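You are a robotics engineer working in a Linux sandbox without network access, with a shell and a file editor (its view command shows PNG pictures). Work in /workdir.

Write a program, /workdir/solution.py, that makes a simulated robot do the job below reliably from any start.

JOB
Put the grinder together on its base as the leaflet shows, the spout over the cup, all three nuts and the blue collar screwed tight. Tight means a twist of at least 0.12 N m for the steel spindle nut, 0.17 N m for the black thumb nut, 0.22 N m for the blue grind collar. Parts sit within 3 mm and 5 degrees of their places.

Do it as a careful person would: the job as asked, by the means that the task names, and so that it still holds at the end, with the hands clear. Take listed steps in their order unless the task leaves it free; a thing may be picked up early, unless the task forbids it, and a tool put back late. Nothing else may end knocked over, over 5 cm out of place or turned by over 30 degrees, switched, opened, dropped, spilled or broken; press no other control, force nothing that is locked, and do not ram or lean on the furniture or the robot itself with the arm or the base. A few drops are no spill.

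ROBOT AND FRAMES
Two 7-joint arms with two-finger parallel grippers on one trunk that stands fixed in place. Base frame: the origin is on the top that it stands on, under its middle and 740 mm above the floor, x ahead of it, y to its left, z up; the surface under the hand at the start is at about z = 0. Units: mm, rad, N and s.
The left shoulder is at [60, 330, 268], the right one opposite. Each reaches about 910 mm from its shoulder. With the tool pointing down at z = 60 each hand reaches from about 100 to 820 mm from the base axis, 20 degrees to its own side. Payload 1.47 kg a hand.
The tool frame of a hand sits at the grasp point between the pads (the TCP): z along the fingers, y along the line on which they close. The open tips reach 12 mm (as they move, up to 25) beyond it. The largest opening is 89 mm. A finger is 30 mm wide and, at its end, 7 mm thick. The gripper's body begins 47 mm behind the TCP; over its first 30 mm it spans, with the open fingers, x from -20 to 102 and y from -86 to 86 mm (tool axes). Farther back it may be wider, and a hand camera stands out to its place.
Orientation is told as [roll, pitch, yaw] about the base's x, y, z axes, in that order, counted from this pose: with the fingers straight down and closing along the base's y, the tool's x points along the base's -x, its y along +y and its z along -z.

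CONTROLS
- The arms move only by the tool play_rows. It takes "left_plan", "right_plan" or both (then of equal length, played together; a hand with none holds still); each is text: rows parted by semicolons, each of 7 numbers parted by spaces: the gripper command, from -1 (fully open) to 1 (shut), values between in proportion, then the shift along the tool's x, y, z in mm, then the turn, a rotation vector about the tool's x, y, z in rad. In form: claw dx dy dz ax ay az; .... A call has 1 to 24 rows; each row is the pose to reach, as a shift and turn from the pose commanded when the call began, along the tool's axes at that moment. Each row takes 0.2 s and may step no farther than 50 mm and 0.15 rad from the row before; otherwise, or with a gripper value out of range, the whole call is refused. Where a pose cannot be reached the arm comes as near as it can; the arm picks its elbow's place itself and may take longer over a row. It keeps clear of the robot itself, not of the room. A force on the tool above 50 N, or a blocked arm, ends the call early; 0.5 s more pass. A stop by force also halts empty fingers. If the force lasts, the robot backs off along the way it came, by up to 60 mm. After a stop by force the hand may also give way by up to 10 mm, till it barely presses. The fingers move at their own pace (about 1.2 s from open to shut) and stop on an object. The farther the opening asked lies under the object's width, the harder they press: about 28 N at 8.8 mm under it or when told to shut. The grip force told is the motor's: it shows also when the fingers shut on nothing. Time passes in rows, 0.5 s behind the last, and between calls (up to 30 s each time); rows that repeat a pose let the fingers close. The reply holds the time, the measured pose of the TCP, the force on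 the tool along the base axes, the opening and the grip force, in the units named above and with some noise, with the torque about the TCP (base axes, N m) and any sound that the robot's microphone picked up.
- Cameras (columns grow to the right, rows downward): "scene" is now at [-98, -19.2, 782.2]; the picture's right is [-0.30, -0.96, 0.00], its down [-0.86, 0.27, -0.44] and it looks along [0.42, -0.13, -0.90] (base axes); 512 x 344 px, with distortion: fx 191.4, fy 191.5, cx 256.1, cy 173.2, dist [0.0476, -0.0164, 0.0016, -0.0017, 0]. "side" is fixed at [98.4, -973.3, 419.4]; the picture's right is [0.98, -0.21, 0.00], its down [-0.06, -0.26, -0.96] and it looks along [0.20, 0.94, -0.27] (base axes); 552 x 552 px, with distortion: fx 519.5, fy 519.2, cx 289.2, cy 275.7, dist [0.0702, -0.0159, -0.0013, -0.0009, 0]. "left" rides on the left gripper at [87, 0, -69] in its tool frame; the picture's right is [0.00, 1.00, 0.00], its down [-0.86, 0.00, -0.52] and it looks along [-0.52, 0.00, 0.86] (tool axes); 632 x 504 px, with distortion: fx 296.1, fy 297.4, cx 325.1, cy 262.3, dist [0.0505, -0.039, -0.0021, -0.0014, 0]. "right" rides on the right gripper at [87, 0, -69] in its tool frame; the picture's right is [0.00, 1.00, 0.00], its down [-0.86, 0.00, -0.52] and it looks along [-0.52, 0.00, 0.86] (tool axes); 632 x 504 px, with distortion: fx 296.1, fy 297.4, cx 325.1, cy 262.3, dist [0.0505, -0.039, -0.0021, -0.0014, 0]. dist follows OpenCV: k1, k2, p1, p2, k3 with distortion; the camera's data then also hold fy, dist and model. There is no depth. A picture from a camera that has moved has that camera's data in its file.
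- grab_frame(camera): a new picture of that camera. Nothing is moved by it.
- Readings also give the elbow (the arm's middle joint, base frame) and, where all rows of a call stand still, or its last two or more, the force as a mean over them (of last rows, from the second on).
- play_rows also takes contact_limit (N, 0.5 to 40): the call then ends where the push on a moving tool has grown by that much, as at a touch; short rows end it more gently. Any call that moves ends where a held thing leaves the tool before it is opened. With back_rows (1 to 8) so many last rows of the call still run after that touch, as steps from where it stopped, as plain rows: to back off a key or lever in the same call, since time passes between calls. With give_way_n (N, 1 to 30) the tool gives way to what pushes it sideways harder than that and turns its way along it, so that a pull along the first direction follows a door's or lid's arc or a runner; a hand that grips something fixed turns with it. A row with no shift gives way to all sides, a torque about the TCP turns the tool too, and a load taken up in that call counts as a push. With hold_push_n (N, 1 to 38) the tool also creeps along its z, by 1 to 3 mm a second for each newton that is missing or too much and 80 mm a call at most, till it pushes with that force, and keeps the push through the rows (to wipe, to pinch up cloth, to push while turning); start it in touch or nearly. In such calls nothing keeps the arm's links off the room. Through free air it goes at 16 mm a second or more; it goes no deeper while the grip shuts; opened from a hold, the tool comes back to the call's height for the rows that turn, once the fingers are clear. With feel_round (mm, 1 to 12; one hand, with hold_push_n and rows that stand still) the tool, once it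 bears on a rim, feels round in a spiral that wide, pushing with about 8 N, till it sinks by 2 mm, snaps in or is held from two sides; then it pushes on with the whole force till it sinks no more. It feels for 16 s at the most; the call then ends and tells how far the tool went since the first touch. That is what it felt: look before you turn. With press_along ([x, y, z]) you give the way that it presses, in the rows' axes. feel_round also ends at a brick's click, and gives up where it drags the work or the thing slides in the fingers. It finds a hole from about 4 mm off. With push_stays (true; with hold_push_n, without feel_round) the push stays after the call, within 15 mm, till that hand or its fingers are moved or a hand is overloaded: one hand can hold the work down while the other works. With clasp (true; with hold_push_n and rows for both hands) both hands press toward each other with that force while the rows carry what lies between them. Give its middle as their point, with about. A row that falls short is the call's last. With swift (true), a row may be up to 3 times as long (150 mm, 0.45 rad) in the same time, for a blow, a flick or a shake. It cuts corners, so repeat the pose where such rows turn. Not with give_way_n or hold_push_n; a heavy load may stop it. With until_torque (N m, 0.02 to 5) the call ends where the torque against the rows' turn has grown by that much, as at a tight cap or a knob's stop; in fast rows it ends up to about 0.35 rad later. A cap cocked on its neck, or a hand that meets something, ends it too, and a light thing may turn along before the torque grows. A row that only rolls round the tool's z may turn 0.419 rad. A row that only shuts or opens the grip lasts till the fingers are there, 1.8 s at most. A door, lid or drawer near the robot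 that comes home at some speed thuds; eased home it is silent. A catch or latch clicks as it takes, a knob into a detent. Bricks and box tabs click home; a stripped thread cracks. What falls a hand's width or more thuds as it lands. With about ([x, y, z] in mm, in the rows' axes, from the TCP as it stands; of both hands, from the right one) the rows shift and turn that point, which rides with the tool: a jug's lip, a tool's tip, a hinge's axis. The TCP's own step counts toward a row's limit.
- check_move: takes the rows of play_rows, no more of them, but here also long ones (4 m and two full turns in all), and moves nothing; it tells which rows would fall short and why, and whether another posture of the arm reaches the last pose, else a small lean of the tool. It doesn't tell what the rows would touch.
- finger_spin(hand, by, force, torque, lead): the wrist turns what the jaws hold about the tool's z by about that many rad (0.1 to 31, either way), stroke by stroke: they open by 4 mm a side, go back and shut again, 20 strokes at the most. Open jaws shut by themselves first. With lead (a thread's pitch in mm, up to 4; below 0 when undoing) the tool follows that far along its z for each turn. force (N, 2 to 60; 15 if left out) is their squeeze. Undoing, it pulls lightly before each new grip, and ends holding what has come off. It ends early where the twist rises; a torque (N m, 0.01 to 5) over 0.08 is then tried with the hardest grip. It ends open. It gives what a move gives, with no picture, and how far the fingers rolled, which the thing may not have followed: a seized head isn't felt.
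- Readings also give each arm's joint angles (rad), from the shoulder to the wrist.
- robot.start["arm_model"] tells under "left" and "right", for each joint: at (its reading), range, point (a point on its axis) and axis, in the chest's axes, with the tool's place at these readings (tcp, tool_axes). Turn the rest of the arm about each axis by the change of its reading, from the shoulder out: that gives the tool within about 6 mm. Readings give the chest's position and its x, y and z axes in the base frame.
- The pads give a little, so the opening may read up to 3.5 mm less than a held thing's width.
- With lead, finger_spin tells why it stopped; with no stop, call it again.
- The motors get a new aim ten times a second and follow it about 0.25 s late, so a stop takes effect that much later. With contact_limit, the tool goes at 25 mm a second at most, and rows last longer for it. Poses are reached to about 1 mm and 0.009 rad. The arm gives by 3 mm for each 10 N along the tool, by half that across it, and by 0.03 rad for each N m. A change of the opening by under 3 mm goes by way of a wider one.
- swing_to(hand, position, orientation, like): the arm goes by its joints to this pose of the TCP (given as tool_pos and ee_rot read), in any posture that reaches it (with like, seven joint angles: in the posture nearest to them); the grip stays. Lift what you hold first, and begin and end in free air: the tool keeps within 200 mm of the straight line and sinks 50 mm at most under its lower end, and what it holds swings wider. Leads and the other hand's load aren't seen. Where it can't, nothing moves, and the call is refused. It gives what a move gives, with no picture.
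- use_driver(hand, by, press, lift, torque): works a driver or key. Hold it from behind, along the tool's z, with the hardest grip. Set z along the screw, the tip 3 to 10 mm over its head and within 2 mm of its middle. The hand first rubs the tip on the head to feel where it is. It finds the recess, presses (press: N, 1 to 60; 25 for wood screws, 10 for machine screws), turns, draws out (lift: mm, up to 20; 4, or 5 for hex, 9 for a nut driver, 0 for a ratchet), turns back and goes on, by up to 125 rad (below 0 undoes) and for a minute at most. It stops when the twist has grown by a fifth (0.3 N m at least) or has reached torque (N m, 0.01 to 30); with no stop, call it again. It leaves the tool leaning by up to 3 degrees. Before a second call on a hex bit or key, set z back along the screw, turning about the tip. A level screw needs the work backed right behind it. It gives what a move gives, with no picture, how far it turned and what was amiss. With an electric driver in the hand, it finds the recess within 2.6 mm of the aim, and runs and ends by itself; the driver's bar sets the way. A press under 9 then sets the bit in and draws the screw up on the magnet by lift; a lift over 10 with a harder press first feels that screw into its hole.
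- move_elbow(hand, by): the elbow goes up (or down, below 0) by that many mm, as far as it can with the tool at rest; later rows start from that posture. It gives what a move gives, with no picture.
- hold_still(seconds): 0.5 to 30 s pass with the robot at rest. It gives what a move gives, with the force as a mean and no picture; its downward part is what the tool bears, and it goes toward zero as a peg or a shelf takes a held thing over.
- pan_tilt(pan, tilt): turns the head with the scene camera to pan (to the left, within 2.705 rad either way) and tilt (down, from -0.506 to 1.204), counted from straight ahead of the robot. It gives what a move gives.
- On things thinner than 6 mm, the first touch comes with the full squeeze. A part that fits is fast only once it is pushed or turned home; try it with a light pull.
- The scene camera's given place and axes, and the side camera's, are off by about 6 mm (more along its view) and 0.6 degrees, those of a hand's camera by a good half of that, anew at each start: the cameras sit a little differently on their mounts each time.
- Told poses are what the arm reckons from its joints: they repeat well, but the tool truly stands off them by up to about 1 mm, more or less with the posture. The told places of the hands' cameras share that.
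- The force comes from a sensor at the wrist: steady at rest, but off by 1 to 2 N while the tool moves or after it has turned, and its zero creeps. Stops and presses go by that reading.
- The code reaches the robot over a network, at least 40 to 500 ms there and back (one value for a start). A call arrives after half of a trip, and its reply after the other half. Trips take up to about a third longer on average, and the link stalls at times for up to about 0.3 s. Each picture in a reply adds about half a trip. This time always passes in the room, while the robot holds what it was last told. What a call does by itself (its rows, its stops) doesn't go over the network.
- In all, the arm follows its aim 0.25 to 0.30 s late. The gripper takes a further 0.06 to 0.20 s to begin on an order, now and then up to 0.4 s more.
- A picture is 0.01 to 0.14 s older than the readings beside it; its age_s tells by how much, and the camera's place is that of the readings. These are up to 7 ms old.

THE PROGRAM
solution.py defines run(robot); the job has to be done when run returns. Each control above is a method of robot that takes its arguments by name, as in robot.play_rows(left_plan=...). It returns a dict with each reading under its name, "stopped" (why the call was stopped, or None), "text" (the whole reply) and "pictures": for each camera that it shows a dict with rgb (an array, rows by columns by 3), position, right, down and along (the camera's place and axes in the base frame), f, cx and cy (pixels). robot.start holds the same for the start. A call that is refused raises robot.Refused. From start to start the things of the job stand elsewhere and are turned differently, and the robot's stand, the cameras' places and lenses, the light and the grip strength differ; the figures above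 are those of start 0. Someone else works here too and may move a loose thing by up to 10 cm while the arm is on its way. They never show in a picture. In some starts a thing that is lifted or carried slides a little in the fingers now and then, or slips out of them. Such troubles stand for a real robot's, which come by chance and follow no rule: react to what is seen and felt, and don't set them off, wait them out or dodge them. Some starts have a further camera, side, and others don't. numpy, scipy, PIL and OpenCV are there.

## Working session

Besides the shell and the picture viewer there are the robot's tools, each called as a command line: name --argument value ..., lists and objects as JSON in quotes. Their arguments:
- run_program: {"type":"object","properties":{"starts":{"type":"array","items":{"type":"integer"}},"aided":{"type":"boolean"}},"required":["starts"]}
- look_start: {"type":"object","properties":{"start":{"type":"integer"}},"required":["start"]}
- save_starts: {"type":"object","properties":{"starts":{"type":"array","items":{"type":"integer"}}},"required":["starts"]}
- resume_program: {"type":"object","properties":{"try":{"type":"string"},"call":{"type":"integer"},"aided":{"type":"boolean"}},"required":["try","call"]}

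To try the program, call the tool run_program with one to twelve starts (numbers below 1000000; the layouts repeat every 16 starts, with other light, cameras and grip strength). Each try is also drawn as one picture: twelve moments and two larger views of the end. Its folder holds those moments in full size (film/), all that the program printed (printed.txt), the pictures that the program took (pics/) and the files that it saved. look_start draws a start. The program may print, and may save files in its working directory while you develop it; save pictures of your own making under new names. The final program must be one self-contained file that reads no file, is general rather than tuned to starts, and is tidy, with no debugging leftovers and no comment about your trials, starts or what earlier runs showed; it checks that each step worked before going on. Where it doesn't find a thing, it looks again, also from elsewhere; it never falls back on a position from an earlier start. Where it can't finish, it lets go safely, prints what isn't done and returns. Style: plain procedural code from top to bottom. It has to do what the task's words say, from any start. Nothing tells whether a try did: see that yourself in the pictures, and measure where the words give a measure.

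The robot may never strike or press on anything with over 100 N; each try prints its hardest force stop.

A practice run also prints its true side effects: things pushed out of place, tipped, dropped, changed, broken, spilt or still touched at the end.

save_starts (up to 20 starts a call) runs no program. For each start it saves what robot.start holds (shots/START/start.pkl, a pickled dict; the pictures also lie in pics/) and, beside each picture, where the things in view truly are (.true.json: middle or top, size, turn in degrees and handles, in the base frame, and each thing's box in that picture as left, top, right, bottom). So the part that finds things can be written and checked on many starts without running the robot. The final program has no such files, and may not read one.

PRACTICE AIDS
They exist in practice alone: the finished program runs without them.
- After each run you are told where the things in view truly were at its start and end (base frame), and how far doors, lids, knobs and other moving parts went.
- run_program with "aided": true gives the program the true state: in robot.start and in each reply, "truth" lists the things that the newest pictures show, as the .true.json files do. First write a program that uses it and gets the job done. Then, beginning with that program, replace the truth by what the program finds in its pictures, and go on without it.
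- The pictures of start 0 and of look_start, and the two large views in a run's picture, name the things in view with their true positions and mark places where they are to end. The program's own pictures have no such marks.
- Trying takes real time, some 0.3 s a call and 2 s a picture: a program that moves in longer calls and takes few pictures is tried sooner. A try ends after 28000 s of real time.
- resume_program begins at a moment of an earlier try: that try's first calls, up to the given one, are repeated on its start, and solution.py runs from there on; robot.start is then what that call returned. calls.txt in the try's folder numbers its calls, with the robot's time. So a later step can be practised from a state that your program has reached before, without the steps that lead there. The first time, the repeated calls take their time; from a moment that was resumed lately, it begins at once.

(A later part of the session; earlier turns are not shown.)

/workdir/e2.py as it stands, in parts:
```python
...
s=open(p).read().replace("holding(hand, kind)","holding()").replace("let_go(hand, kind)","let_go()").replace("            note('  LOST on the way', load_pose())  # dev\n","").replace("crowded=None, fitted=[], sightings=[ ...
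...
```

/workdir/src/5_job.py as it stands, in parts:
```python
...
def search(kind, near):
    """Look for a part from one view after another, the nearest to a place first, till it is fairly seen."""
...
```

run_program --starts '[0,2,5,10,12,13]' --aided true

```text
start 0: the program ran to its end; ended at 4145 s after 1724 calls; force stops 2, the hardest at 56 N; side effects: none; picture: runs/023_start0/film.png
truly, at the start (base frame, mm): copper grounds cup middle [239.0, 116.0, 29.0], turned 176.0 degrees; brass bush middle [524.0, -392.0, 4.0], turned -79.0 degrees; white sweeper wheel middle [323.0, -269.0, 5.0], turned -26.0 degrees; cone burr middle [190.0, -183.0, 9.0], turned 165.0 degrees; green feed worm middle [316.0, -359.0, 6.0], turned -177.0 degrees; burr housing middle [413.0, 71.0, 28.0], turned 13.0 degrees; grey ring burr middle [302.0, 196.0, 19.0], turned 14.0 degrees; red throat seal middle [141.0, -52.0, 8.0], turned 122.0 degrees; clear bean hopper middle [226.0, -349.0, 34.0], turned 78.0 degrees; yellow finger guard middle [163.0, 180.0, 13.0], turned -107.0 degrees; black hopper lid middle [32.0, -178.0, 13.0], turned 30.0 degrees; steel spindle nut middle [383.0, -266.0, 7.0], turned 75.0 degrees; black thumb nut middle [271.0, 277.0, 8.0], turned -4.0 degrees; black thumb nut middle [126.0, -168.0, 8.0], turned 91.0 degrees; blue grind collar middle [471.0, -83.0, 16.0], turned 82.0 degrees; grinder base middle [315.0, -100.0, 72.0], turned -90.0 degrees
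truly, at the end (base frame, mm): copper grounds cup middle [267.0, -100.0, 38.0], turned -53.0 degrees; brass bush middle [350.0, -100.0, 88.0], turned -12.0 degrees; white sweeper wheel middle [350.0, -100.0, 97.0], turned 21.0 degrees; cone burr middle [240.0, -10.0, 9.0], turned -75.0 degrees; green feed worm middle [240.0, 140.0, 6.0], turned 16.0 degrees; burr housing middle [463.0, 154.0, 28.0], turned 52.0 degrees; grey ring burr middle [362.0, 289.0, 19.0], turned -75.0 degrees; red throat seal middle [481.0, -71.0, 8.0], turned 106.0 degrees; clear bean hopper middle [280.0, -568.0, 29.0], turned 21.0 degrees; yellow finger guard middle [181.0, 49.0, 13.0], turned -164.0 degrees; black hopper lid middle [149.0, -39.0, 13.0], turned 16.0 degrees; steel spindle nut middle [383.0, -278.0, 7.0], turned 79.0 degrees; black thumb nut middle [271.0, 277.0, 8.0], turned -4.0 degrees; black thumb nut middle [329.0, 110.0, 8.0], turned 154.0 degrees; blue grind collar middle [425.0, -276.0, 16.0], turned 67.0 degrees
recovered cup [90] 349
recovered bush [180] 34
recovered sweeper [0] 43
FAILED cone the cone could not be picked up
recovered worm [90] 148
recovered spindle nut [0] 34
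recovered housing [90] 242
recovered thumb nut [0, 0] 122
recovered thumb nut [0, 180] 46
recovered ring [170] 183
FAILED collar the collar could not be picked up
recovered seal [38] 101
FAILED hopper the hopper could not be picked up
recovered guard [0] 82
recovered lid [0] 69

start 2: the program ran to its end; ended at 5775 s after 2999 calls; force stops 2, the hardest at 50 N; side effects: none; picture: runs/023_start2/film.png
truly, at the start (base frame, mm): copper grounds cup middle [470.0, 535.0, 29.0], turned 163.0 degrees; brass bush middle [114.0, 140.0, 4.0], turned 144.0 degrees; white sweeper wheel middle [21.0, 135.0, 5.0], turned 99.0 degrees; cone burr middle [332.0, -84.0, 9.0], turned 59.0 degrees; green feed worm middle [375.0, 29.0, 6.0], turned 157.0 degrees; burr housing middle [729.0, 158.0, 28.0], turned -41.0 degrees; grey ring burr middle [359.0, 455.0, 19.0], turned 80.0 degrees; red throat seal middle [289.0, 345.0, 8.0], turned 114.0 degrees; clear bean hopper middle [175.0, -95.0, 34.0], turned -163.0 degrees; yellow finger guard middle [567.0, 502.0, 13.0], turned -87.0 degrees; black hopper lid middle [143.0, 204.0, 13.0], turned 128.0 degrees; steel spindle nut middle [289.0, -21.0, 7.0], turned -3.0 degrees; black thumb nut middle [546.0, 375.0, 8.0], turned 130.0 degrees; black thumb nut middle [473.0, 386.0, 8.0], turned -122.0 degrees; blue grind collar middle [499.0, 92.0, 16.0], turned -58.0 degrees; leaflet middle [546.0, -95.0, 133.0], turned -131.0 degrees
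truly, at the end (base frame, mm): copper grounds cup middle [331.0, 236.0, 38.0], turned -23.0 degrees; brass bush middle [389.0, 177.0, 88.0], turned 166.0 degrees; white sweeper wheel middle [389.0, 177.0, 97.0], turned 178.0 degrees; cone burr middle [389.0, 177.0, 111.0], turned 4.0 degrees; burr housing middle [375.0, 193.0, 106.0], turned -136.0 degrees; grey ring burr middle [334.0, 446.0, 19.0], turned -55.0 degrees; red throat seal middle [310.0, 1.0, 8.0], turned -39.0 degrees; clear bean hopper middle [159.0, 278.0, 28.0], turned -4.0 degrees; yellow finger guard middle [503.0, 275.0, 13.0], turned -80.0 degrees; black hopper lid middle [162.0, 65.0, 13.0], turned 55.0 degrees; steel spindle nut middle [389.0, 177.0, 139.0], turned -39.0 degrees; black thumb nut middle [363.0, 146.0, 94.0], turned 155.0 degrees; black thumb nut middle [436.0, 224.0, 94.0], turned 180.0 degrees; blue grind collar middle [373.0, 541.0, 16.0], turned -118.0 degrees; leaflet middle [555.0, -104.0, 133.0], turned -132.0 degrees
recovered cup [0] 56
recovered bush [0] 30
recovered sweeper [180] 102
recovered cone [0] 44
recovered worm [90] 70
recovered spindle nut [0] 41
the spindle nut bears a twist of 0.16 N m
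recovered housing [0] 28
recovered thumb nut [0, 180] 35
FAILED thumb nut the thumb nut does not come tight
FAILED thumb nut the thumb nut could not be made out or reached
recovered ring [82] 224
FAILED collar the collar could not be picked up
recovered seal [180] 134
FAILED hopper the hopper could not be picked up
recovered guard [0] 41
recovered lid [30] 1101

start 5: the program ran to its end; ended at 2964 s after 1507 calls; force stops 2, the hardest at 61 N; side effects: grinder seal on the floor; picture: runs/023_start5/film.png
truly, at the start (base frame, mm): copper grounds cup middle [464.0, 36.0, 29.0], turned 105.0 degrees; brass bush middle [341.0, -429.0, 4.0], turned -45.0 degrees; white sweeper wheel middle [177.0, -308.0, 5.0], turned 169.0 degrees; cone burr middle [300.0, -373.0, 9.0], turned -68.0 degrees; green feed worm middle [120.0, -135.0, 6.0], turned 172.0 degrees; burr housing middle [504.0, 217.0, 28.0], turned 142.0 degrees; grey ring burr middle [146.0, -45.0, 19.0], turned 155.0 degrees; red throat seal middle [246.0, 57.0, 8.0], turned -180.0 degrees; clear bean hopper middle [481.0, -74.0, 34.0], turned -60.0 degrees; yellow finger guard middle [115.0, 179.0, 13.0], turned -43.0 degrees; black hopper lid middle [397.0, -531.0, 13.0], turned 57.0 degrees; steel spindle nut middle [465.0, -267.0, 7.0], turned 108.0 degrees; black thumb nut middle [230.0, 336.0, 8.0], turned -145.0 degrees; black thumb nut middle [259.0, 277.0, 8.0], turned 6.0 degrees; blue grind collar middle [392.0, -291.0, 16.0], turned -95.0 degrees; grinder base middle [315.0, -100.0, 72.0], turned -90.0 degrees
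truly, at the end (base frame, mm): copper grounds cup middle [267.0, -100.0, 38.0], turned -93.0 degrees; brass bush middle [350.0, -100.0, 88.0], turned -134.0 degrees; white sweeper wheel middle [350.0, -100.0, 97.0], turned 141.0 degrees; cone burr middle [350.0, -100.0, 111.0], turned -43.0 degrees; green feed worm middle [350.0, -100.0, 126.0], turned -155.0 degrees; burr housing middle [329.0, -101.0, 106.0], turned -90.0 degrees; grey ring burr middle [149.0, -42.0, 19.0], turned -178.0 degrees; red throat seal middle [-346.0, -257.0, -715.0], turned 70.0 degrees; clear bean hopper middle [449.0, 140.0, 34.0], turned -85.0 degrees; yellow finger guard middle [328.0, 200.0, 13.0], turned 156.0 degrees; black hopper lid middle [478.0, -102.0, 13.0], turned 2.0 degrees; steel spindle nut middle [350.0, -100.0, 139.0], turned 123.0 degrees; black thumb nut middle [479.0, -491.0, 8.0], turned -96.0 degrees; black thumb nut middle [350.0, -34.0, 94.0], turned 4.0 degrees; blue grind collar middle [419.0, -252.0, 16.0], turned -107.0 degrees
recovered cup [0] 50
recovered bush [0] 31
recovered sweeper [0] 78
recovered cone [119] 319
recovered worm [180] 39
recovered spindle nut [0] 32
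the spindle nut bears a twist of 0.16 N m
recovered housing [0] 50
recovered thumb nut [0, 180] 36
FAILED thumb nut the thumb nut does not come tight
recovered thumb nut [90, 180] 129
recovered ring [0] 46
recovered collar [0] 47
FAILED seal the seal was not found
recovered hopper [69] 540
recovered guard [133] 176
recovered lid [0] 64

start 10: the program ran to its end; ended at 3182 s after 1568 calls; force stops 1, the hardest at 50 N; side effects: grinder nut on the floor; picture: runs/023_start10/film.png
truly, at the start (base frame, mm): copper grounds cup middle [195.0, 416.0, 29.0], turned 124.0 degrees; brass bush middle [112.0, 131.0, 4.0], turned -121.0 degrees; white sweeper wheel middle [402.0, -183.0, 5.0], turned 160.0 degrees; cone burr middle [63.0, -164.0, 9.0], turned 114.0 degrees; green feed worm middle [244.0, -242.0, 6.0], turned -78.0 degrees; burr housing middle [433.0, 226.0, 28.0], turned -90.0 degrees; grey ring burr middle [140.0, 49.0, 19.0], turned -5.0 degrees; red throat seal middle [481.0, 383.0, 8.0], turned -71.0 degrees; clear bean hopper middle [450.0, -292.0, 34.0], turned 87.0 degrees; yellow finger guard middle [187.0, 184.0, 13.0], turned 107.0 degrees; black hopper lid middle [309.0, -151.0, 13.0], turned 118.0 degrees; steel spindle nut middle [250.0, -327.0, 7.0], turned 146.0 degrees; black thumb nut middle [316.0, 158.0, 8.0], turned 6.0 degrees; black thumb nut middle [183.0, 335.0, 8.0], turned -97.0 degrees; blue grind collar middle [173.0, -89.0, 16.0], turned -101.0 degrees; grinder base middle [315.0, 0.0, 72.0], turned -90.0 degrees
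truly, at the end (base frame, mm): copper grounds cup middle [266.0, 0.0, 38.0], turned -120.0 degrees; brass bush middle [350.0, -1.0, 88.0], turned -47.0 degrees; white sweeper wheel middle [350.0, -1.0, 97.0], turned 149.0 degrees; cone burr middle [349.0, 0.0, 111.0], turned -162.0 degrees; green feed worm middle [350.0, 0.0, 126.0], turned -40.0 degrees; burr housing middle [459.0, 186.0, 28.0], turned -104.0 degrees; grey ring burr middle [210.0, 90.0, 19.0], turned 105.0 degrees; red throat seal middle [329.0, 181.0, 8.0], turned -118.0 degrees; clear bean hopper middle [364.0, -246.0, 34.0], turned 69.0 degrees; yellow finger guard middle [181.0, -61.0, 13.0], turned 34.0 degrees; black hopper lid middle [331.0, -150.0, 13.0], turned 111.0 degrees; steel spindle nut middle [560.0, -756.0, -729.0], turned -44.0 degrees; black thumb nut middle [450.0, -90.0, 8.0], turned 60.0 degrees; black thumb nut middle [323.0, 306.0, 12.0], turned -21.0 degrees; blue grind collar middle [451.0, -179.0, 16.0], turned -89.0 degrees
recovered cup [0] 37
recovered bush [180] 41
recovered sweeper [0] 37
recovered cone [0] 48
recovered worm [0] 34
FAILED spindle nut the spindle nut could not be made out or reached
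recovered housing [0] 50
recovered thumb nut [90, 90] 138
recovered thumb nut [180, 90] 58
recovered ring [0] 110
recovered collar [20] 95
recovered seal [24] 105
recovered hopper [0] 66
recovered guard [21] 142
recovered lid [0] 78

start 12: the program ran to its end; ended at 5290 s after 1987 calls; force stops 3, the hardest at 60 N; side effects: none; picture: runs/023_start12/film.png
truly, at the start (base frame, mm): copper grounds cup middle [257.0, 210.0, 29.0], turned -171.0 degrees; brass bush middle [406.0, -75.0, 4.0], turned 134.0 degrees; white sweeper wheel middle [130.0, 35.0, 5.0], turned -173.0 degrees; cone burr middle [449.0, -15.0, 9.0], turned -178.0 degrees; green feed worm middle [224.0, -194.0, 6.0], turned -159.0 degrees; burr housing middle [383.0, 210.0, 28.0], turned 72.0 degrees; grey ring burr middle [402.0, -191.0, 19.0], turned -36.0 degrees; red throat seal middle [251.0, 331.0, 8.0], turned 118.0 degrees; clear bean hopper middle [337.0, -330.0, 34.0], turned 38.0 degrees; yellow finger guard middle [25.0, 221.0, 13.0], turned -102.0 degrees; black hopper lid middle [184.0, -449.0, 13.0], turned 51.0 degrees; steel spindle nut middle [185.0, -324.0, 7.0], turned -64.0 degrees; black thumb nut middle [408.0, 54.0, 8.0], turned 11.0 degrees; black thumb nut middle [273.0, 135.0, 8.0], turned -78.0 degrees; blue grind collar middle [296.0, -223.0, 16.0], turned 93.0 degrees; grinder base middle [265.0, -50.0, 72.0], turned -90.0 degrees
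truly, at the end (base frame, mm): copper grounds cup middle [213.0, -50.0, 38.0], turned -6.0 degrees; brass bush middle [297.0, -50.0, 88.0], turned 132.0 degrees; white sweeper wheel middle [297.0, -50.0, 97.0], turned -159.0 degrees; cone burr middle [297.0, -50.0, 111.0], turned 139.0 degrees; green feed worm middle [297.0, -50.0, 126.0], turned 102.0 degrees; burr housing middle [276.0, -49.0, 106.0], turned -90.0 degrees; grey ring burr middle [297.0, -49.0, 123.0], turned -35.0 degrees; red throat seal middle [369.0, 192.0, 25.0], turned 7.0 degrees; clear bean hopper middle [430.0, -229.0, 34.0], turned -33.0 degrees; yellow finger guard middle [184.0, 98.0, 13.0], turned -45.0 degrees; black hopper lid middle [303.0, -57.0, 158.0], turned 57.0 degrees; steel spindle nut middle [297.0, -50.0, 139.0], turned -63.0 degrees; black thumb nut middle [298.0, -116.0, 93.0], turned 8.0 degrees; black thumb nut middle [297.0, 16.0, 93.0], turned -83.0 degrees; blue grind collar middle [378.0, 112.0, 16.0], turned 131.0 degrees
recovered cup [90] 92
recovered bush [32] 95
recovered sweeper [0] 38
recovered cone [0] 36
recovered worm [0] 38
recovered spindle nut [0] 40
the spindle nut bears a twist of 0.21 N m
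recovered housing [0] 61
recovered thumb nut [90, 0] 81
the thumb nut bears a twist of 0.23 N m
recovered thumb nut [0, 0] 154
the thumb nut bears a twist of 0.28 N m
recovered ring [0] 38
FAILED collar the collar could not be picked up
recovered seal [0] 37
recovered hopper [69] 487
recovered guard [0] 51
FAILED lid the lid could not be made out or reached

start 13: the program ran to its end; ended at 3534 s after 1554 calls; force stops 4, the hardest at 50 N; side effects: none; picture: runs/023_start13/film.png
truly, at the start (base frame, mm): copper grounds cup middle [171.0, -14.0, 29.0], turned -135.0 degrees; brass bush middle [245.0, 18.0, 4.0], turned 140.0 degrees; white sweeper wheel middle [475.0, -134.0, 5.0], turned -7.0 degrees; cone burr middle [309.0, -452.0, 9.0], turned 145.0 degrees; green feed worm middle [465.0, -293.0, 6.0], turned 40.0 degrees; burr housing middle [565.0, 124.0, 28.0], turned -58.0 degrees; grey ring burr middle [71.0, 176.0, 19.0], turned -48.0 degrees; red throat seal middle [116.0, -104.0, 8.0], turned 150.0 degrees; clear bean hopper middle [145.0, -437.0, 34.0], turned 2.0 degrees; yellow finger guard middle [280.0, 289.0, 13.0], turned 18.0 degrees; black hopper lid middle [384.0, -260.0, 13.0], turned -131.0 degrees; steel spindle nut middle [489.0, -392.0, 7.0], turned 150.0 degrees; black thumb nut middle [235.0, 190.0, 8.0], turned -117.0 degrees; black thumb nut middle [376.0, 93.0, 8.0], turned 161.0 degrees; blue grind collar middle [451.0, -500.0, 16.0], turned -99.0 degrees; grinder base middle [315.0, -100.0, 72.0], turned -90.0 degrees
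truly, at the end (base frame, mm): 
recovered cup [0] 35
FAILED bush the bush was not found
recovered sweeper [0] 39
FAILED cone the cone could not be picked up
recovered worm [180] 38
recovered spindle nut [] 400
recovered housing [] 62
FAILED thumb nut the thumb nut could not be picked up
recovered thumb nut [] 294
recovered ring [] 77
recovered collar [] 54
recovered seal [] 60
FAILED hopper the hopper could not be picked up
recovered guard [] 159
recovered lid [] 66
```

```bash
cd /workdir; cat > seg.py <<'E'
import sys,re
run,part=sys.argv[1],sys.argv[2].replace('_',' '); nth=int(sys.argv[3]) if len(sys.argv)>3 else 0; n=int(sys.argv[4]) if len(sys.argv)>4 else 60
L=open(f'runs/{run}/notes.txt').read().split('\n'); idx=[i for i,l in enumerate(L) if re.search(r'\] (PART|STEP) ',l) and ('PART' in l or 'PART' not in ''.join(L[:40]))]
mine=[k for k,i in enumerate(idx) if L[i].split('] ',1)[1][5:]==part][nth]
seg=L[idx[mine]:idx[mine+1] if mine+1<len(idx) else None]
d=[i for i,l in enumerate(seg) if 'DROP' in l]
seg=[re.sub(r'array\(|\)|\s(?=\s)','',l)[:210] for l in seg[d[0] if d else 0:] if not re.search('straighten|check|SOUND|as much as was asked',l)]
print('\n'.join(seg[:n])); print('...',len(seg),seg[-1] if seg[-1] else seg[-2])
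E
python3 seg.py 023_start0 cone 0 45; echo; python3 seg.py 023_start0 collar 0 40; echo; python3 seg.py 023_start0 hopper 0 40
```

```text
[658] DROP cone row 3 of 9 at [271.06 -25.43 101.73] [-79.2 75.01] 
[659] LOST cone between [211.14 -10.8 ] [337.83 -77.28]
[662] view [246.1 -7.2 330.9 1.05 0. ] [([258., -28., 9.], 0, [-92., 72.]]
[666] view [326.8 -50.3 329.9 0.81 0. ] [([258., -28., 9.], 0, [-92., 72.]]
[676] close [258.49 -28.47] [(0.68, 'cone', [-0.7, 0.1], 0, 0, (0.62, 'cone', [-0.7, 0.1], 0, 0, (0.51, 'spindle nut', [0.2, -0.9], 0, 0, (0.34, 'cone', [78.9, 100.4], 0, 0]
[694] examined 0.62 [257.89 -28.4 8.66] lean 0 lowest -0.3
[694] truth [([258.0, -28.0, 9.0], 0]
[694] grip cone right r 361 roll 1.2 tilt 0.0 room 4
[701] low [ 0.09 -0.52 31.1 ] dz 5.0 shift [-0.23 -0.18 -0. ] 0.44
[704] close [257.89 -28.4 ] [(0.67, 'cone', [0.3, 0.0], 0, 0, (0.61, 'cone', [0.3, 0.0], 0, 0, (0.53, 'spindle nut', [1.3, -0.5], 0, 0, (0.44, 'cone', [134.7, 66.3], 11, 47]
[718] examined 0.6 [258.25 -28.3 8.99] lean 0 lowest -0.0
[718] truth [([258.0, -28.0, 9.0], 0]
[718] grip cone right r 361 roll 1.4 tilt 0.3 room 7
[722] stop play_rows stopped in row 7 (right hand: the force on the tool passed its limit at 50 N (the readings are from after the stop; the commanded pose is now the me
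[724] low [-12.91 1.06 64.96] dz 37.5 shift [ 0.2 -0.43 0.07] 0.53
[729] close [258.25 -28.3 ] [(0.66, 'cone', [-0.1, -0.1], 0, 0, (0.61, 'cone', [-0.0, -0.1], 0, 0, (0.53, 'spindle nut', [1.0, -0.7], 0, 0, (0.33, 'cone', [82.2, 100.5], 0, 0]
[743] examined 0.6 [258.28 -28.39 8.76] lean 0 lowest -0.2
[743] truth [([258.0, -28.0, 9.0], 0]
[743] grip cone right r 361 roll 1.4 tilt -0.6 room 5
[751] low [14.22 0.13 25.77] dz 0.0 shift [-0.63 -0.77 0.43] 0.49
[753] shut 30.8 [14.22 -0. 26.01] shift [-1.5 0.61 1.03] 0.0 0.45
[760] set down [238.46 -8.01 29.54 2.26 -0.6 ] [ 0.34 -0.19 -0.34 -0. -0. ] 30.8
[767] close [240.71 -10.5 ] [(0.56, 'cone', [-0.6, 0.1], 0, 0, (0.52, 'cone', [-0.6, 0.1], 0, 0, (0.5, 'spindle nut', [0.7, -0.5], 0, 0, (0.33, 'hopper', [-2.0, 0.4], 0, 0]
[783] examined 0.56 [240.45 -10.18 8.8 ] lean 0 lowest -0.2
[783] truth [([240.0, -10.0, 9.0], 0]
[783] grip cone right r 367 roll 1.0 tilt -0.15 room 19
[789] low [ 9.78 -0.02 26.01] dz 0.1 shift [-0.63 -0.3 0.1 ] 0.46
[791] shut 32.0 [ 9.31 -0. 26.09] shift [-0.4 -0.23 0.06] 0.0 0.48
[798] set down [243.69 -14.4 27.23 2.26 -0.15] [ 0.51 0.8 -0.23 0. 0. ] 32.0
[802] close [240.82 -9.48] [(0.57, 'cone', [-0.2, 0.0], 0, 0, (0.55, 'cone', [-0.2, 0.0], 0, 0, (0.46, 'spindle nut', [1.2, -0.1], 0, 0, (0.34, 'hopper', [-1.3, 0.6], 0, 0]
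[818] examined 0.58 [240.87 -9.63 8.51] lean 0 lowest -0.5
[818] truth [([241.0, -9.0, 9.0], 0]
[818] grip cone right r 368 roll 1.0 tilt -0.15 room 19
[825] low [ 9.4 -0.2 26.07] dz 0.1 shift [-0.15 -0.31 0.02] 0.5
[826] shut 31.6 [ 9.34 -0. 25.98] shift [ 0.04 -0.22 -0.01] 0.0 0.53
[833] set down [243.72 -14.43 27.14 2.26 -0.15] [ 0.38 0.83 -0.14 0. 0.01] 31.6
[837] close [240.59 -9.38] [(0.56, 'cone', [-0.5, 0.1], 0, 0, (0.52, 'cone', [-0.4, 0.1], 0, 0, (0.49, 'spindle nut', [0.9, -0.2], 0, 0, (0.34, 'cone', [97.6, 79.7], 0, 0]
[853] examined 0.57 [240.41 -9.33 8.85] lean 0 lowest -0.2
[853] truth [([240.0, -9.0, 9.0], 0]
[853] grip cone right r 368 roll 1.0 tilt -0.15 room 20
[860] low [ 9.14 -0.78 26.13] dz 0.1 shift [-0.37 -0.47 0.06] 0.53
[862] shut 31.2 [ 9.11 -0. 26.23] shift [-0.42 -0.45 0.06] 0.0 0.49
[868] set down [243.55 -14.23 27.3 2.26 -0.15] [ 0.85 -0.07 0.1 -0. -0. ] 31.2
[872] close [241.21 -10.39] [(0.54, 'cone', [-0.2, -0.3], 0, 0, (0.51, 'cone', [-0.2, -0.3], 0, 0, (0.46, 'spindle nut', [0.6, -1.5], 0, 0, (0.34, 'hopper', [-0.8, -0.4], 0, 0]
[888] examined 0.56 [241.38 -10.94 8.43] lean 0 lowest -0.6
... 72 [1016] FAILED cone the cone could not be picked up

[2064] DROP collar row 5 of 8 at [409.17 -88.46 173.02] [59.21 12.65] 
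[2065] LOST collar between [471.31 -83.19] [ 348.53 -100.37]
[2067] view [ 400.7 -116.2 329.3 0.56 0.3 ] [([521., -79., 16.], 180, [171., 23.]]
[2081] view [389.1 -84.8 330.6 0.64 0. ] [([521., -79., 16.], 180, [171., 23.]]
[2100] close [521.07 -80.21] [(0.7, 'collar', [-0.5, 0.7], 32, 180]
[2124] examined 0.66 [520.68 -79.49 15.63] lean 180 lowest -0.4
[2124] truth [([521.0, -79.0, 16.0], 180]
[2124] grip collar right r 524 roll 2.0 tilt -0.6 room 17
[2138] low [ 3.23 -0.25 4.94] dz 0.5 shift [ 0.5 0.09 -0.34] 0.6
[2139] shut 66.8 [ 3.15 -0.13 5.12] shift [ 1.03 -0.01 -0.71] -0.2 0.56
[2150] set down [ 450.54 -376.73 29.76 1.89 1.3 ] [ 0.06 -0.07 1.04 -0. -0. ] 66.8
[2160] close [ 443.82 -357.02] [(0.23, 'spindle nut', [-16.7, 8.5], 0, 0]
[2174] examined 0.03 [ 421.62 -332.26 34.32] lean 90 lowest 0.6
[2174] truth [([422.0, -297.0, 16.0], 180]
[2185] view [ 464.1 -359.4 330.4 -0.08 0. ] [([ 422., -297., 16.], 180, [ 73., -196.]]
[2200] close [ 421.7 -297.03] [(0.71, 'collar', [-0.5, -0.6], 32, 180, (0.24, 'thumb nut', [-6.1, -1.9], 0, 0, (0.19, 'hopper', [2.7, -0.8], 0, 0]
[2219] examined 0.68 [ 421.21 -297.67 16.03] lean 180 lowest 0.0
[2219] truth [([422.0, -297.0, 16.0], 180]
[2219] grip collar right r 363 roll 0.4 tilt -0.6 room 28
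[2231] low [2.57 0.67 4.78] dz 0.0 shift [ 0.31 0.01 -0.21] 0.6
[2233] shut 67.2 [2.57 0.71 5.03] shift [-1.33 -0.17 0.91] 0.0 0.48
[2245] set down [ 416.47 -316.19 30.52 1.25 1.3 ] [-0.67 0.39 2.28 -0. 0. ] 67.2
[2254] close [ 423. -296.41] [(0.63, 'collar', [19.2, 60.4], 32, 180, (0.33, 'collar', [18.1, 55.1], 0, 0, (0.26, 'spindle nut', [-21.4, 18.2], 0, 0]
[2269] examined 0.03 [ 443.7 -271.82 36.42] lean 68 lowest -0.7
[2269] truth [([442.0, -236.0, 16.0], 180]
[2278] view [ 442.9 -294.6 330.2 0.09 0. ] [([ 442., -236., 16.], 180, [ 93., -135.]]
[2291] close [ 442.26 -235.8 ] [(0.73, 'collar', [-0.5, -0.0], 32, 180]
[2304] examined 0.7 [ 441.79 -235.81 15.86] lean 180 lowest -0.1
[2304] truth [([442.0, -236.0, 16.0], 180]
[2304] grip collar right r 393 roll 1.4 tilt -0.6 room 10
[2316] low [ 2.29 0.81 26.4 ] dz 17.8 shift [ 0.07 -0.53 -0.05] 0.52
[2324] close [ 441.79 -235.81] [(0.74, 'collar', [0.0, -0.1], 32, 180]
[2337] examined 0.69 [ 441.79 -235.93 15.88] lean 180 lowest -0.1
[2337] truth [([442.0, -236.0, 16.0], 180]
[2337] grip collar right r 393 roll -0.2 tilt -0.45 room 17
[2350] low [2.79 0.38 3.54] dz -0.4 shift [-0.39 0.04 0.19] 0.42
[2352] shut 66.8 [2.74 0.27 3.9 ] shift [ 0.54 -0.64 -0.26] -0.0 0.45
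[2362] set down [ 446.73 -345.33 31.44 1.17 1.3 ] [ 0.07 -0.27 0.26 0.01 0. ] 66.8
[2372] close [ 454.81 -327.02] [(0.59, 'collar', [35.8, 50.2], 32, 180, (0.39, 'spindle nut', [1.7, 22.9], 10, 92]
[2387] examined 0.07 [ 478.88 -303.24 35.02] lean 45 lowest 0.0
... 89 [2711] FAILED collar the collar could not be picked up

[2888] DROP hopper row 3 of 13 at [ 349.78 -288. 109.24] [ 0.79 -187.17] 
[2890] LOST hopper between [ 329.52 -339.3 ] [ 362.3 -198.93]
[2892] view [ 356.3 -310.7 330.9 0.06 0. ] [([ 285., -314., 29.], 90, [ -64., -213.]]
[2905] view [ 374. -219.6 329.9 0.34 -0. ] [([ 285., -314., 29.], 90, [ -64., -213.]]
[2919] close [ 285.66 -313.61] [(0.53, 'spindle nut', [5.0, -21.1], 10, 85, (0.49, 'spindle nut', [-6.1, 21.0], 10, 89, (0.34, 'spindle nut', [24.5, -10.6], 0, 0, (0.34, 'spindle nut', [11.2, 25.0], 0, 0]
[2942] examined 0.23 [ 277.38 -308.98 30.25] lean 88 lowest 1.2
[2942] truth [([285.0, -314.0, 29.0], 90]
[2942] grip hopper right r 218 roll -1.6 tilt 0.0 room 51
[2963] low [-58.35 0.48 20.58] dz 8.2 shift [-0.36 -0.22 -0. ] 0.21
[2968] close [ 277.38 -308.98] [(0.37, 'spindle nut', [8.7, -3.9], 7, 42, (0.33, 'spindle nut', [1.3, -5.5], 0, 0, (0.29, 'spindle nut', [-7.9, -15.7], 0, 0, (0.26, 'spindle nut', [21.2, 4.0], 0, 0]
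[2985] examined 0.31 [ 284.01 -315.75 27.87] lean 69 lowest -0.7
[2985] truth [([285.0, -315.0, 28.0], 69]
[2985] grip hopper right r 255 roll 0.3 tilt 0.0 room 60
[3002] low [36.99 0.33 28.84] dz 0.1 shift [ 0.67 -0.44 0. ] 0.35
[3004] shut 56.8 [36.95 -0. 28.41] shift [ 0.41 -0.25 -0. ] 0.0 0.34
[3007] stop play_rows stopped in row 7 (right hand: the held thing left the tool; the commanded pose is now the measured one
[3007] set down [ 324.62 -324.54 54.1 1.27 -0.6 ] [-28.42 4.24 79.3 -0.57 0.38] 0.0
[3010] LOST hopper between [ 313.66 -304.23] [ 301.64 -315.8 ]
[3012] view [ 330.6 -304.7 330.4 0.09 0. ] [([ 205., -372., 29.], 69, [-144., -272.]]
[3025] view [ 324. -312.7 329.9 0.07 -0. ] [([ 205., -372., 29.], 69, [-144., -272.]]
[3036] close [ 142.02 -348.91] [(0.38, 'hopper', [-66.8, 128.3], 69, 136, (0.36, 'spindle nut', [16.4, -15.0], 10, 102, (0.33, 'hopper', [128.2, 158.9], 29, 90, (0.31, 'spindle nut', [17.8, -14.6], 0, 0]
[3065] examined 0.29 [ 144.21 -370.72 42.57] lean 111 lowest 3.3
[3065] truth [([205.0, -372.0, 29.0], 69]
[3065] grip hopper right r 62 roll -0.2 tilt -0.45 room 33
[3082] low [-41.27 -0.39 19.02] dz 1.3 shift [ 0.89 0.38 -0.42] 0.19
[3084] gap 0.0
[3096] close [ 75.25 -220.62] [(0.52, 'spindle nut', [-0.5, 19.5], 10, 91, (0.36, 'hopper', [-27.5, 26.6], 0, 0, (0.34, 'hopper', [-76.3, -71.2], 69, 132, (0.28, 'hopper', [-4.4, -27.7], 12, 48]
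[3116] examined 0.28 [ 60.11 -249.17 24.9 ] lean 70 lowest -3.7
[3116] truth [([208.0, -375.0, 28.0], 69]
[3131] view [127.3 -88.3 330.6 1.3 -0. ] [([ 208., -375., 28.], 69, [-141., -275.]]
[3149] close [ 144.21 -370.72] [(0.33, 'hopper', [42.7, 0.6], 29, 89, (0.29, 'hopper', [53.7, -10.1], 0, 0, (0.29, 'hopper', [-128.6, -127.8], 12, 48, (0.26, 'hopper', [189.4, 310.7], 108, 88]
[3172] examined 0.3 [ 152.47 -357.28 28.7 ] lean 69 lowest 0.2
[3172] truth [([208.0, -375.0, 28.0], 69]
[3172] grip hopper right r 127 roll 2.9 tilt 1.3 room 13
[3188] low [-39.21 -1.33 31.47] dz 18.4 shift [0.01 0.08 0.05] 0.19
[3196] close [ 60.11 -249.17] [(0.35, 'hopper', [332.4, 167.4], 91, 45, (0.29, 'hopper', [-68.2, -64.5], 12, 46, (0.25, 'hopper', [-78.3, -80.9], 0, 0, (0.23, 'hopper', [0.1, 59.1], 0, 0]
[3228] examined 0.29 [ 58.52 -257.23 23.48] lean 66 lowest -5.9
[3228] truth [([215.0, -381.0, 29.0], 69]
[3242] view [127.9 -88.6 330.8 1.3 0. ] [([ 215., -381., 29.], 69, [-134., -281.]]
[3259] close [392.55 -81.74] [(0.26, 'hopper', [-76.8, 35.2], 91, 45, (0.25, 'hopper', [-153.1, -81.4], 69, 132, (0.19, 'hopper', [22.7, 24.4], 29, 88]
... 101 [3854] FAILED hopper the hopper could not be picked up
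```

```bash
cd /workdir; grep -h -B3 -A2 -E "stop .*(above|over) 50|stop .*(force on the tool (rose|went|was|reached|passed))|blocked" runs/023_*/notes.txt | cut -c1-220 | head -60; grep -h " stop " runs/023_*/notes.txt | sed 's/.*): //' | cut -c1-60 | sort | uniq -c | sort -rn | head
```

```text
[718]   examined 0.6 [258.25 -28.3    8.99] lean 0 lowest -0.0
[718]     truth [([258.0, -28.0, 9.0], 0)]
[718]   grip cone right r 361 roll 1.4 tilt 0.3 room 7
[722]   stop play_rows stopped in row 7 (right hand): the force on the tool passed its limit at 50 N (the readings are from after the stop); the commanded pose is now the me
[724]   stop play_rows stopped in row 2 (right hand): the force on the tool changed by as much as was asked; the commanded pose now lies on the row's line, as far along as t
[724]   stop play_rows stopped in row 2 (right hand): the force on the tool changed by as much as was asked; the commanded pose now lies on the row's line, as far along as t
--
[3379]   examined 0.2 [409.03 -75.45  29.72] lean 66 lowest 0.5
[3379]     truth [([215.0, -381.0, 29.0], 69)]
[3379]   grip hopper right r 457 roll -0.6 tilt 0.9 room -9
[3395]   stop play_rows stopped in row 24 (right hand): the force on the tool passed its limit at 56 N (the readings are from after the stop); the commanded pose is now the m
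[3396]   stop play_rows stopped in row 1 (right hand): the arm was blocked (hand on something outside); the commanded pose is now the measured one
[3397]   stop play_rows stopped in row 2 (right hand): the arm was blocked (hand on something outside); the commanded pose is now the measured one
[3397]   low [-37.39  -5.27 124.4 ] dz 69.6 shift [ 0.23 -0.64  0.29] 0.15
[3402]   straighten [-0.38 -0.92  1.67  2.9   0.38 -0.03  1.07] [ 0.67 -0.25  0.03  2.31  0.01  1.07  0.72]
--
[1479]     truth [([560.0, -756.0, -729.0], 90)]
[1479]   check [268.66 -44.66  30.99  -1.95   0.  ] right hand would fall short: row 14, 15, 16 (row 14: joint 2, 7 at its end (1 is at the shoulder); short by 2.0 mm and 0.541 rad; another posture of the arm reaches the
[1479]   grip spindle nut right r 369 roll 0.2 tilt -0.15 room -12
[1484]   stop play_rows stopped in row 15 (right hand): the force on the tool passed its limit at 50 N (the readings are from after the stop); the commanded pose is now the m
[1485]   stop play_rows stopped in row 2 (right hand): the force on the tool changed by as much as was asked; the commanded pose now lies on the row's line, as far along as t
[1486]   stop play_rows stopped in row 2 (right hand): the force on the tool changed by as much as was asked; the commanded pose now lies on the row's line, as far along as t
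--
[1268]   examined 0.47 [328.69 -20.97  84.69] lean 0 lowest 77.2
[1268]     truth [([330.0, -20.0, 86.0], 0), ([300.0, 16.0, 93.0], 0)]
[1268]   grip thumb nut right r 410 roll 2.6 tilt -0.15 room 1
[1273]   stop play_rows stopped in row 12 (right hand): the force on the tool passed its limit at 50 N (the readings are from after the stop); the commanded pose is now the m
[1274]   stop play_rows stopped in row 3 (right hand): the force on the tool changed by as much as was asked; the commanded pose now lies on the row's line, as far along as t
[1275]   stop play_rows stopped in row 2 (right hand): the force on the tool changed by as much as was asked; the commanded pose now lies on the row's line, as far along as t
--
[1294]   examined 0.51 [328.6  -21.09  84.5 ] lean 0 lowest 77.0
[1294]     truth [([330.0, -20.0, 86.0], 0), ([300.0, 16.0, 93.0], 0)]
[1294]   grip thumb nut right r 409 roll -0.4 tilt 0.7 room 1
[1301]   stop play_rows stopped in row 21 (right hand): the force on the tool passed its limit at 60 N (the readings are from after the stop); the commanded pose is now the m
[1302]   stop play_rows stopped in row 2 (right hand): the force on the tool changed by as much as was asked; the commanded pose now lies on the row's line, as far along as t
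[1303]   stop play_rows stopped in row 2 (right hand): the force on the tool changed by as much as was asked; the commanded pose now lies on the row's line, as far along as t
--
[1328]   travel miss right [300.76 -33.06 127.11   0.46   0.9 ] [ 3.04 -2.64 17.29 -0.01  0.04] [ 0.64  0.13  0.84  2.89  1.18 -0.96 -0.27]
[1330]   stop play_rows stopped in row 4 (right hand): the held thing left the tool; the commanded pose is now the measured one
[1333]   straighten [ 0.64  0.13  0.84  2.89  1.18 -0.96 -0.27] [ 0.86 -0.3   0.02  2.33  0.01  1.1   0.43]
[1336]   stop play_rows stopped in row 11 (right hand): the force on the tool passed its limit at 53 N (the readings are from after the stop); the commanded pose is now the m
[1337]   stop play_rows stopped in row 1 (right hand): the force on the tool changed by as much as was asked; the commanded pose now lies on the row's line, as far along as t
[1338]   stop play_rows stopped in row 2 (right hand): the force on the tool changed by as much as was asked; the commanded pose now lies on the row's line, as far along as t
--
[1243]   examined 0.38 [ 411.37 -113.27   11.05] lean 93 lowest 0.5
[1243]     truth []
[1243]   grip spindle nut right r 419 roll 0.1 tilt 0.0 room -9
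[1248]   stop play_rows stopped in row 16 (right hand): the force on the tool passed its limit at 50 N (the readings are from after the stop); the commanded pose is now the m
[1249]   stop play_rows stopped in row 2 (right hand): the force on the tool changed by as much as was asked; the commanded pose now lies on the row's line, as far along as t
[1250]   stop play_rows stopped in row 2 (right hand): the force on the tool changed by as much as was asked; the commanded pose now lies on the row's line, as far along as t
--
[1326]   examined 0.37 [ 411.22 -113.48    8.14] lean 94 lowest -2.4
[1326]     truth []
[1326]   grip spindle nut right r 419 roll 0.2 tilt 0.3 room -9
[1331]   stop play_rows stopped in row 16 (right hand): the force on the tool passed its limit at 50 N (the readings are from after the stop); the commanded pose is now the m
[1332]   stop play_rows stopped in row 2 (right hand): the force on the tool changed by as much as was asked; the commanded pose now lies on the row's line, as far along as t
[1333]   stop play_rows stopped in row 2 (right hand): the force on the tool changed by as much as was asked; the commanded pose now lies on the row's line, as far along as t
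--
[1965]   check [372.98 115.36  36.78  -2.91  -0.45] left hand would fall short: row 14, 15, 16, 17, 18, 19 (row 14: the arm would meet the robot's body; short by 0.0 mm and 0.873 rad; another posture of the arm reaches t
[1965]   check [369.62 114.58  36.48  -2.91  -0.6 ] left hand would fall short: row 14, 15, 16, 17, 18, 19 (row 14: the arm would meet the robot's body; short by 0.0 mm and 0.977 rad; another posture of the arm reaches t
    299 the force on the tool changed by as much as was asked; the c
     29 the held thing left the tool; the commanded pose is now the 
     10 the force on the tool passed its limit at 50 N (the readings
      5 it sank and bears again, or is held from two sides; the comm
      4 the arm was blocked (hand on something outside); the command
      2 the arm was blocked (forearm on something outside); the comm
      1 the force on the tool passed its limit at 61 N (the readings
      1 the force on the tool passed its limit at 60 N (the readings
      1 the force on the tool passed its limit at 56 N (the readings
      1 the force on the tool passed its limit at 53 N (the readings
```

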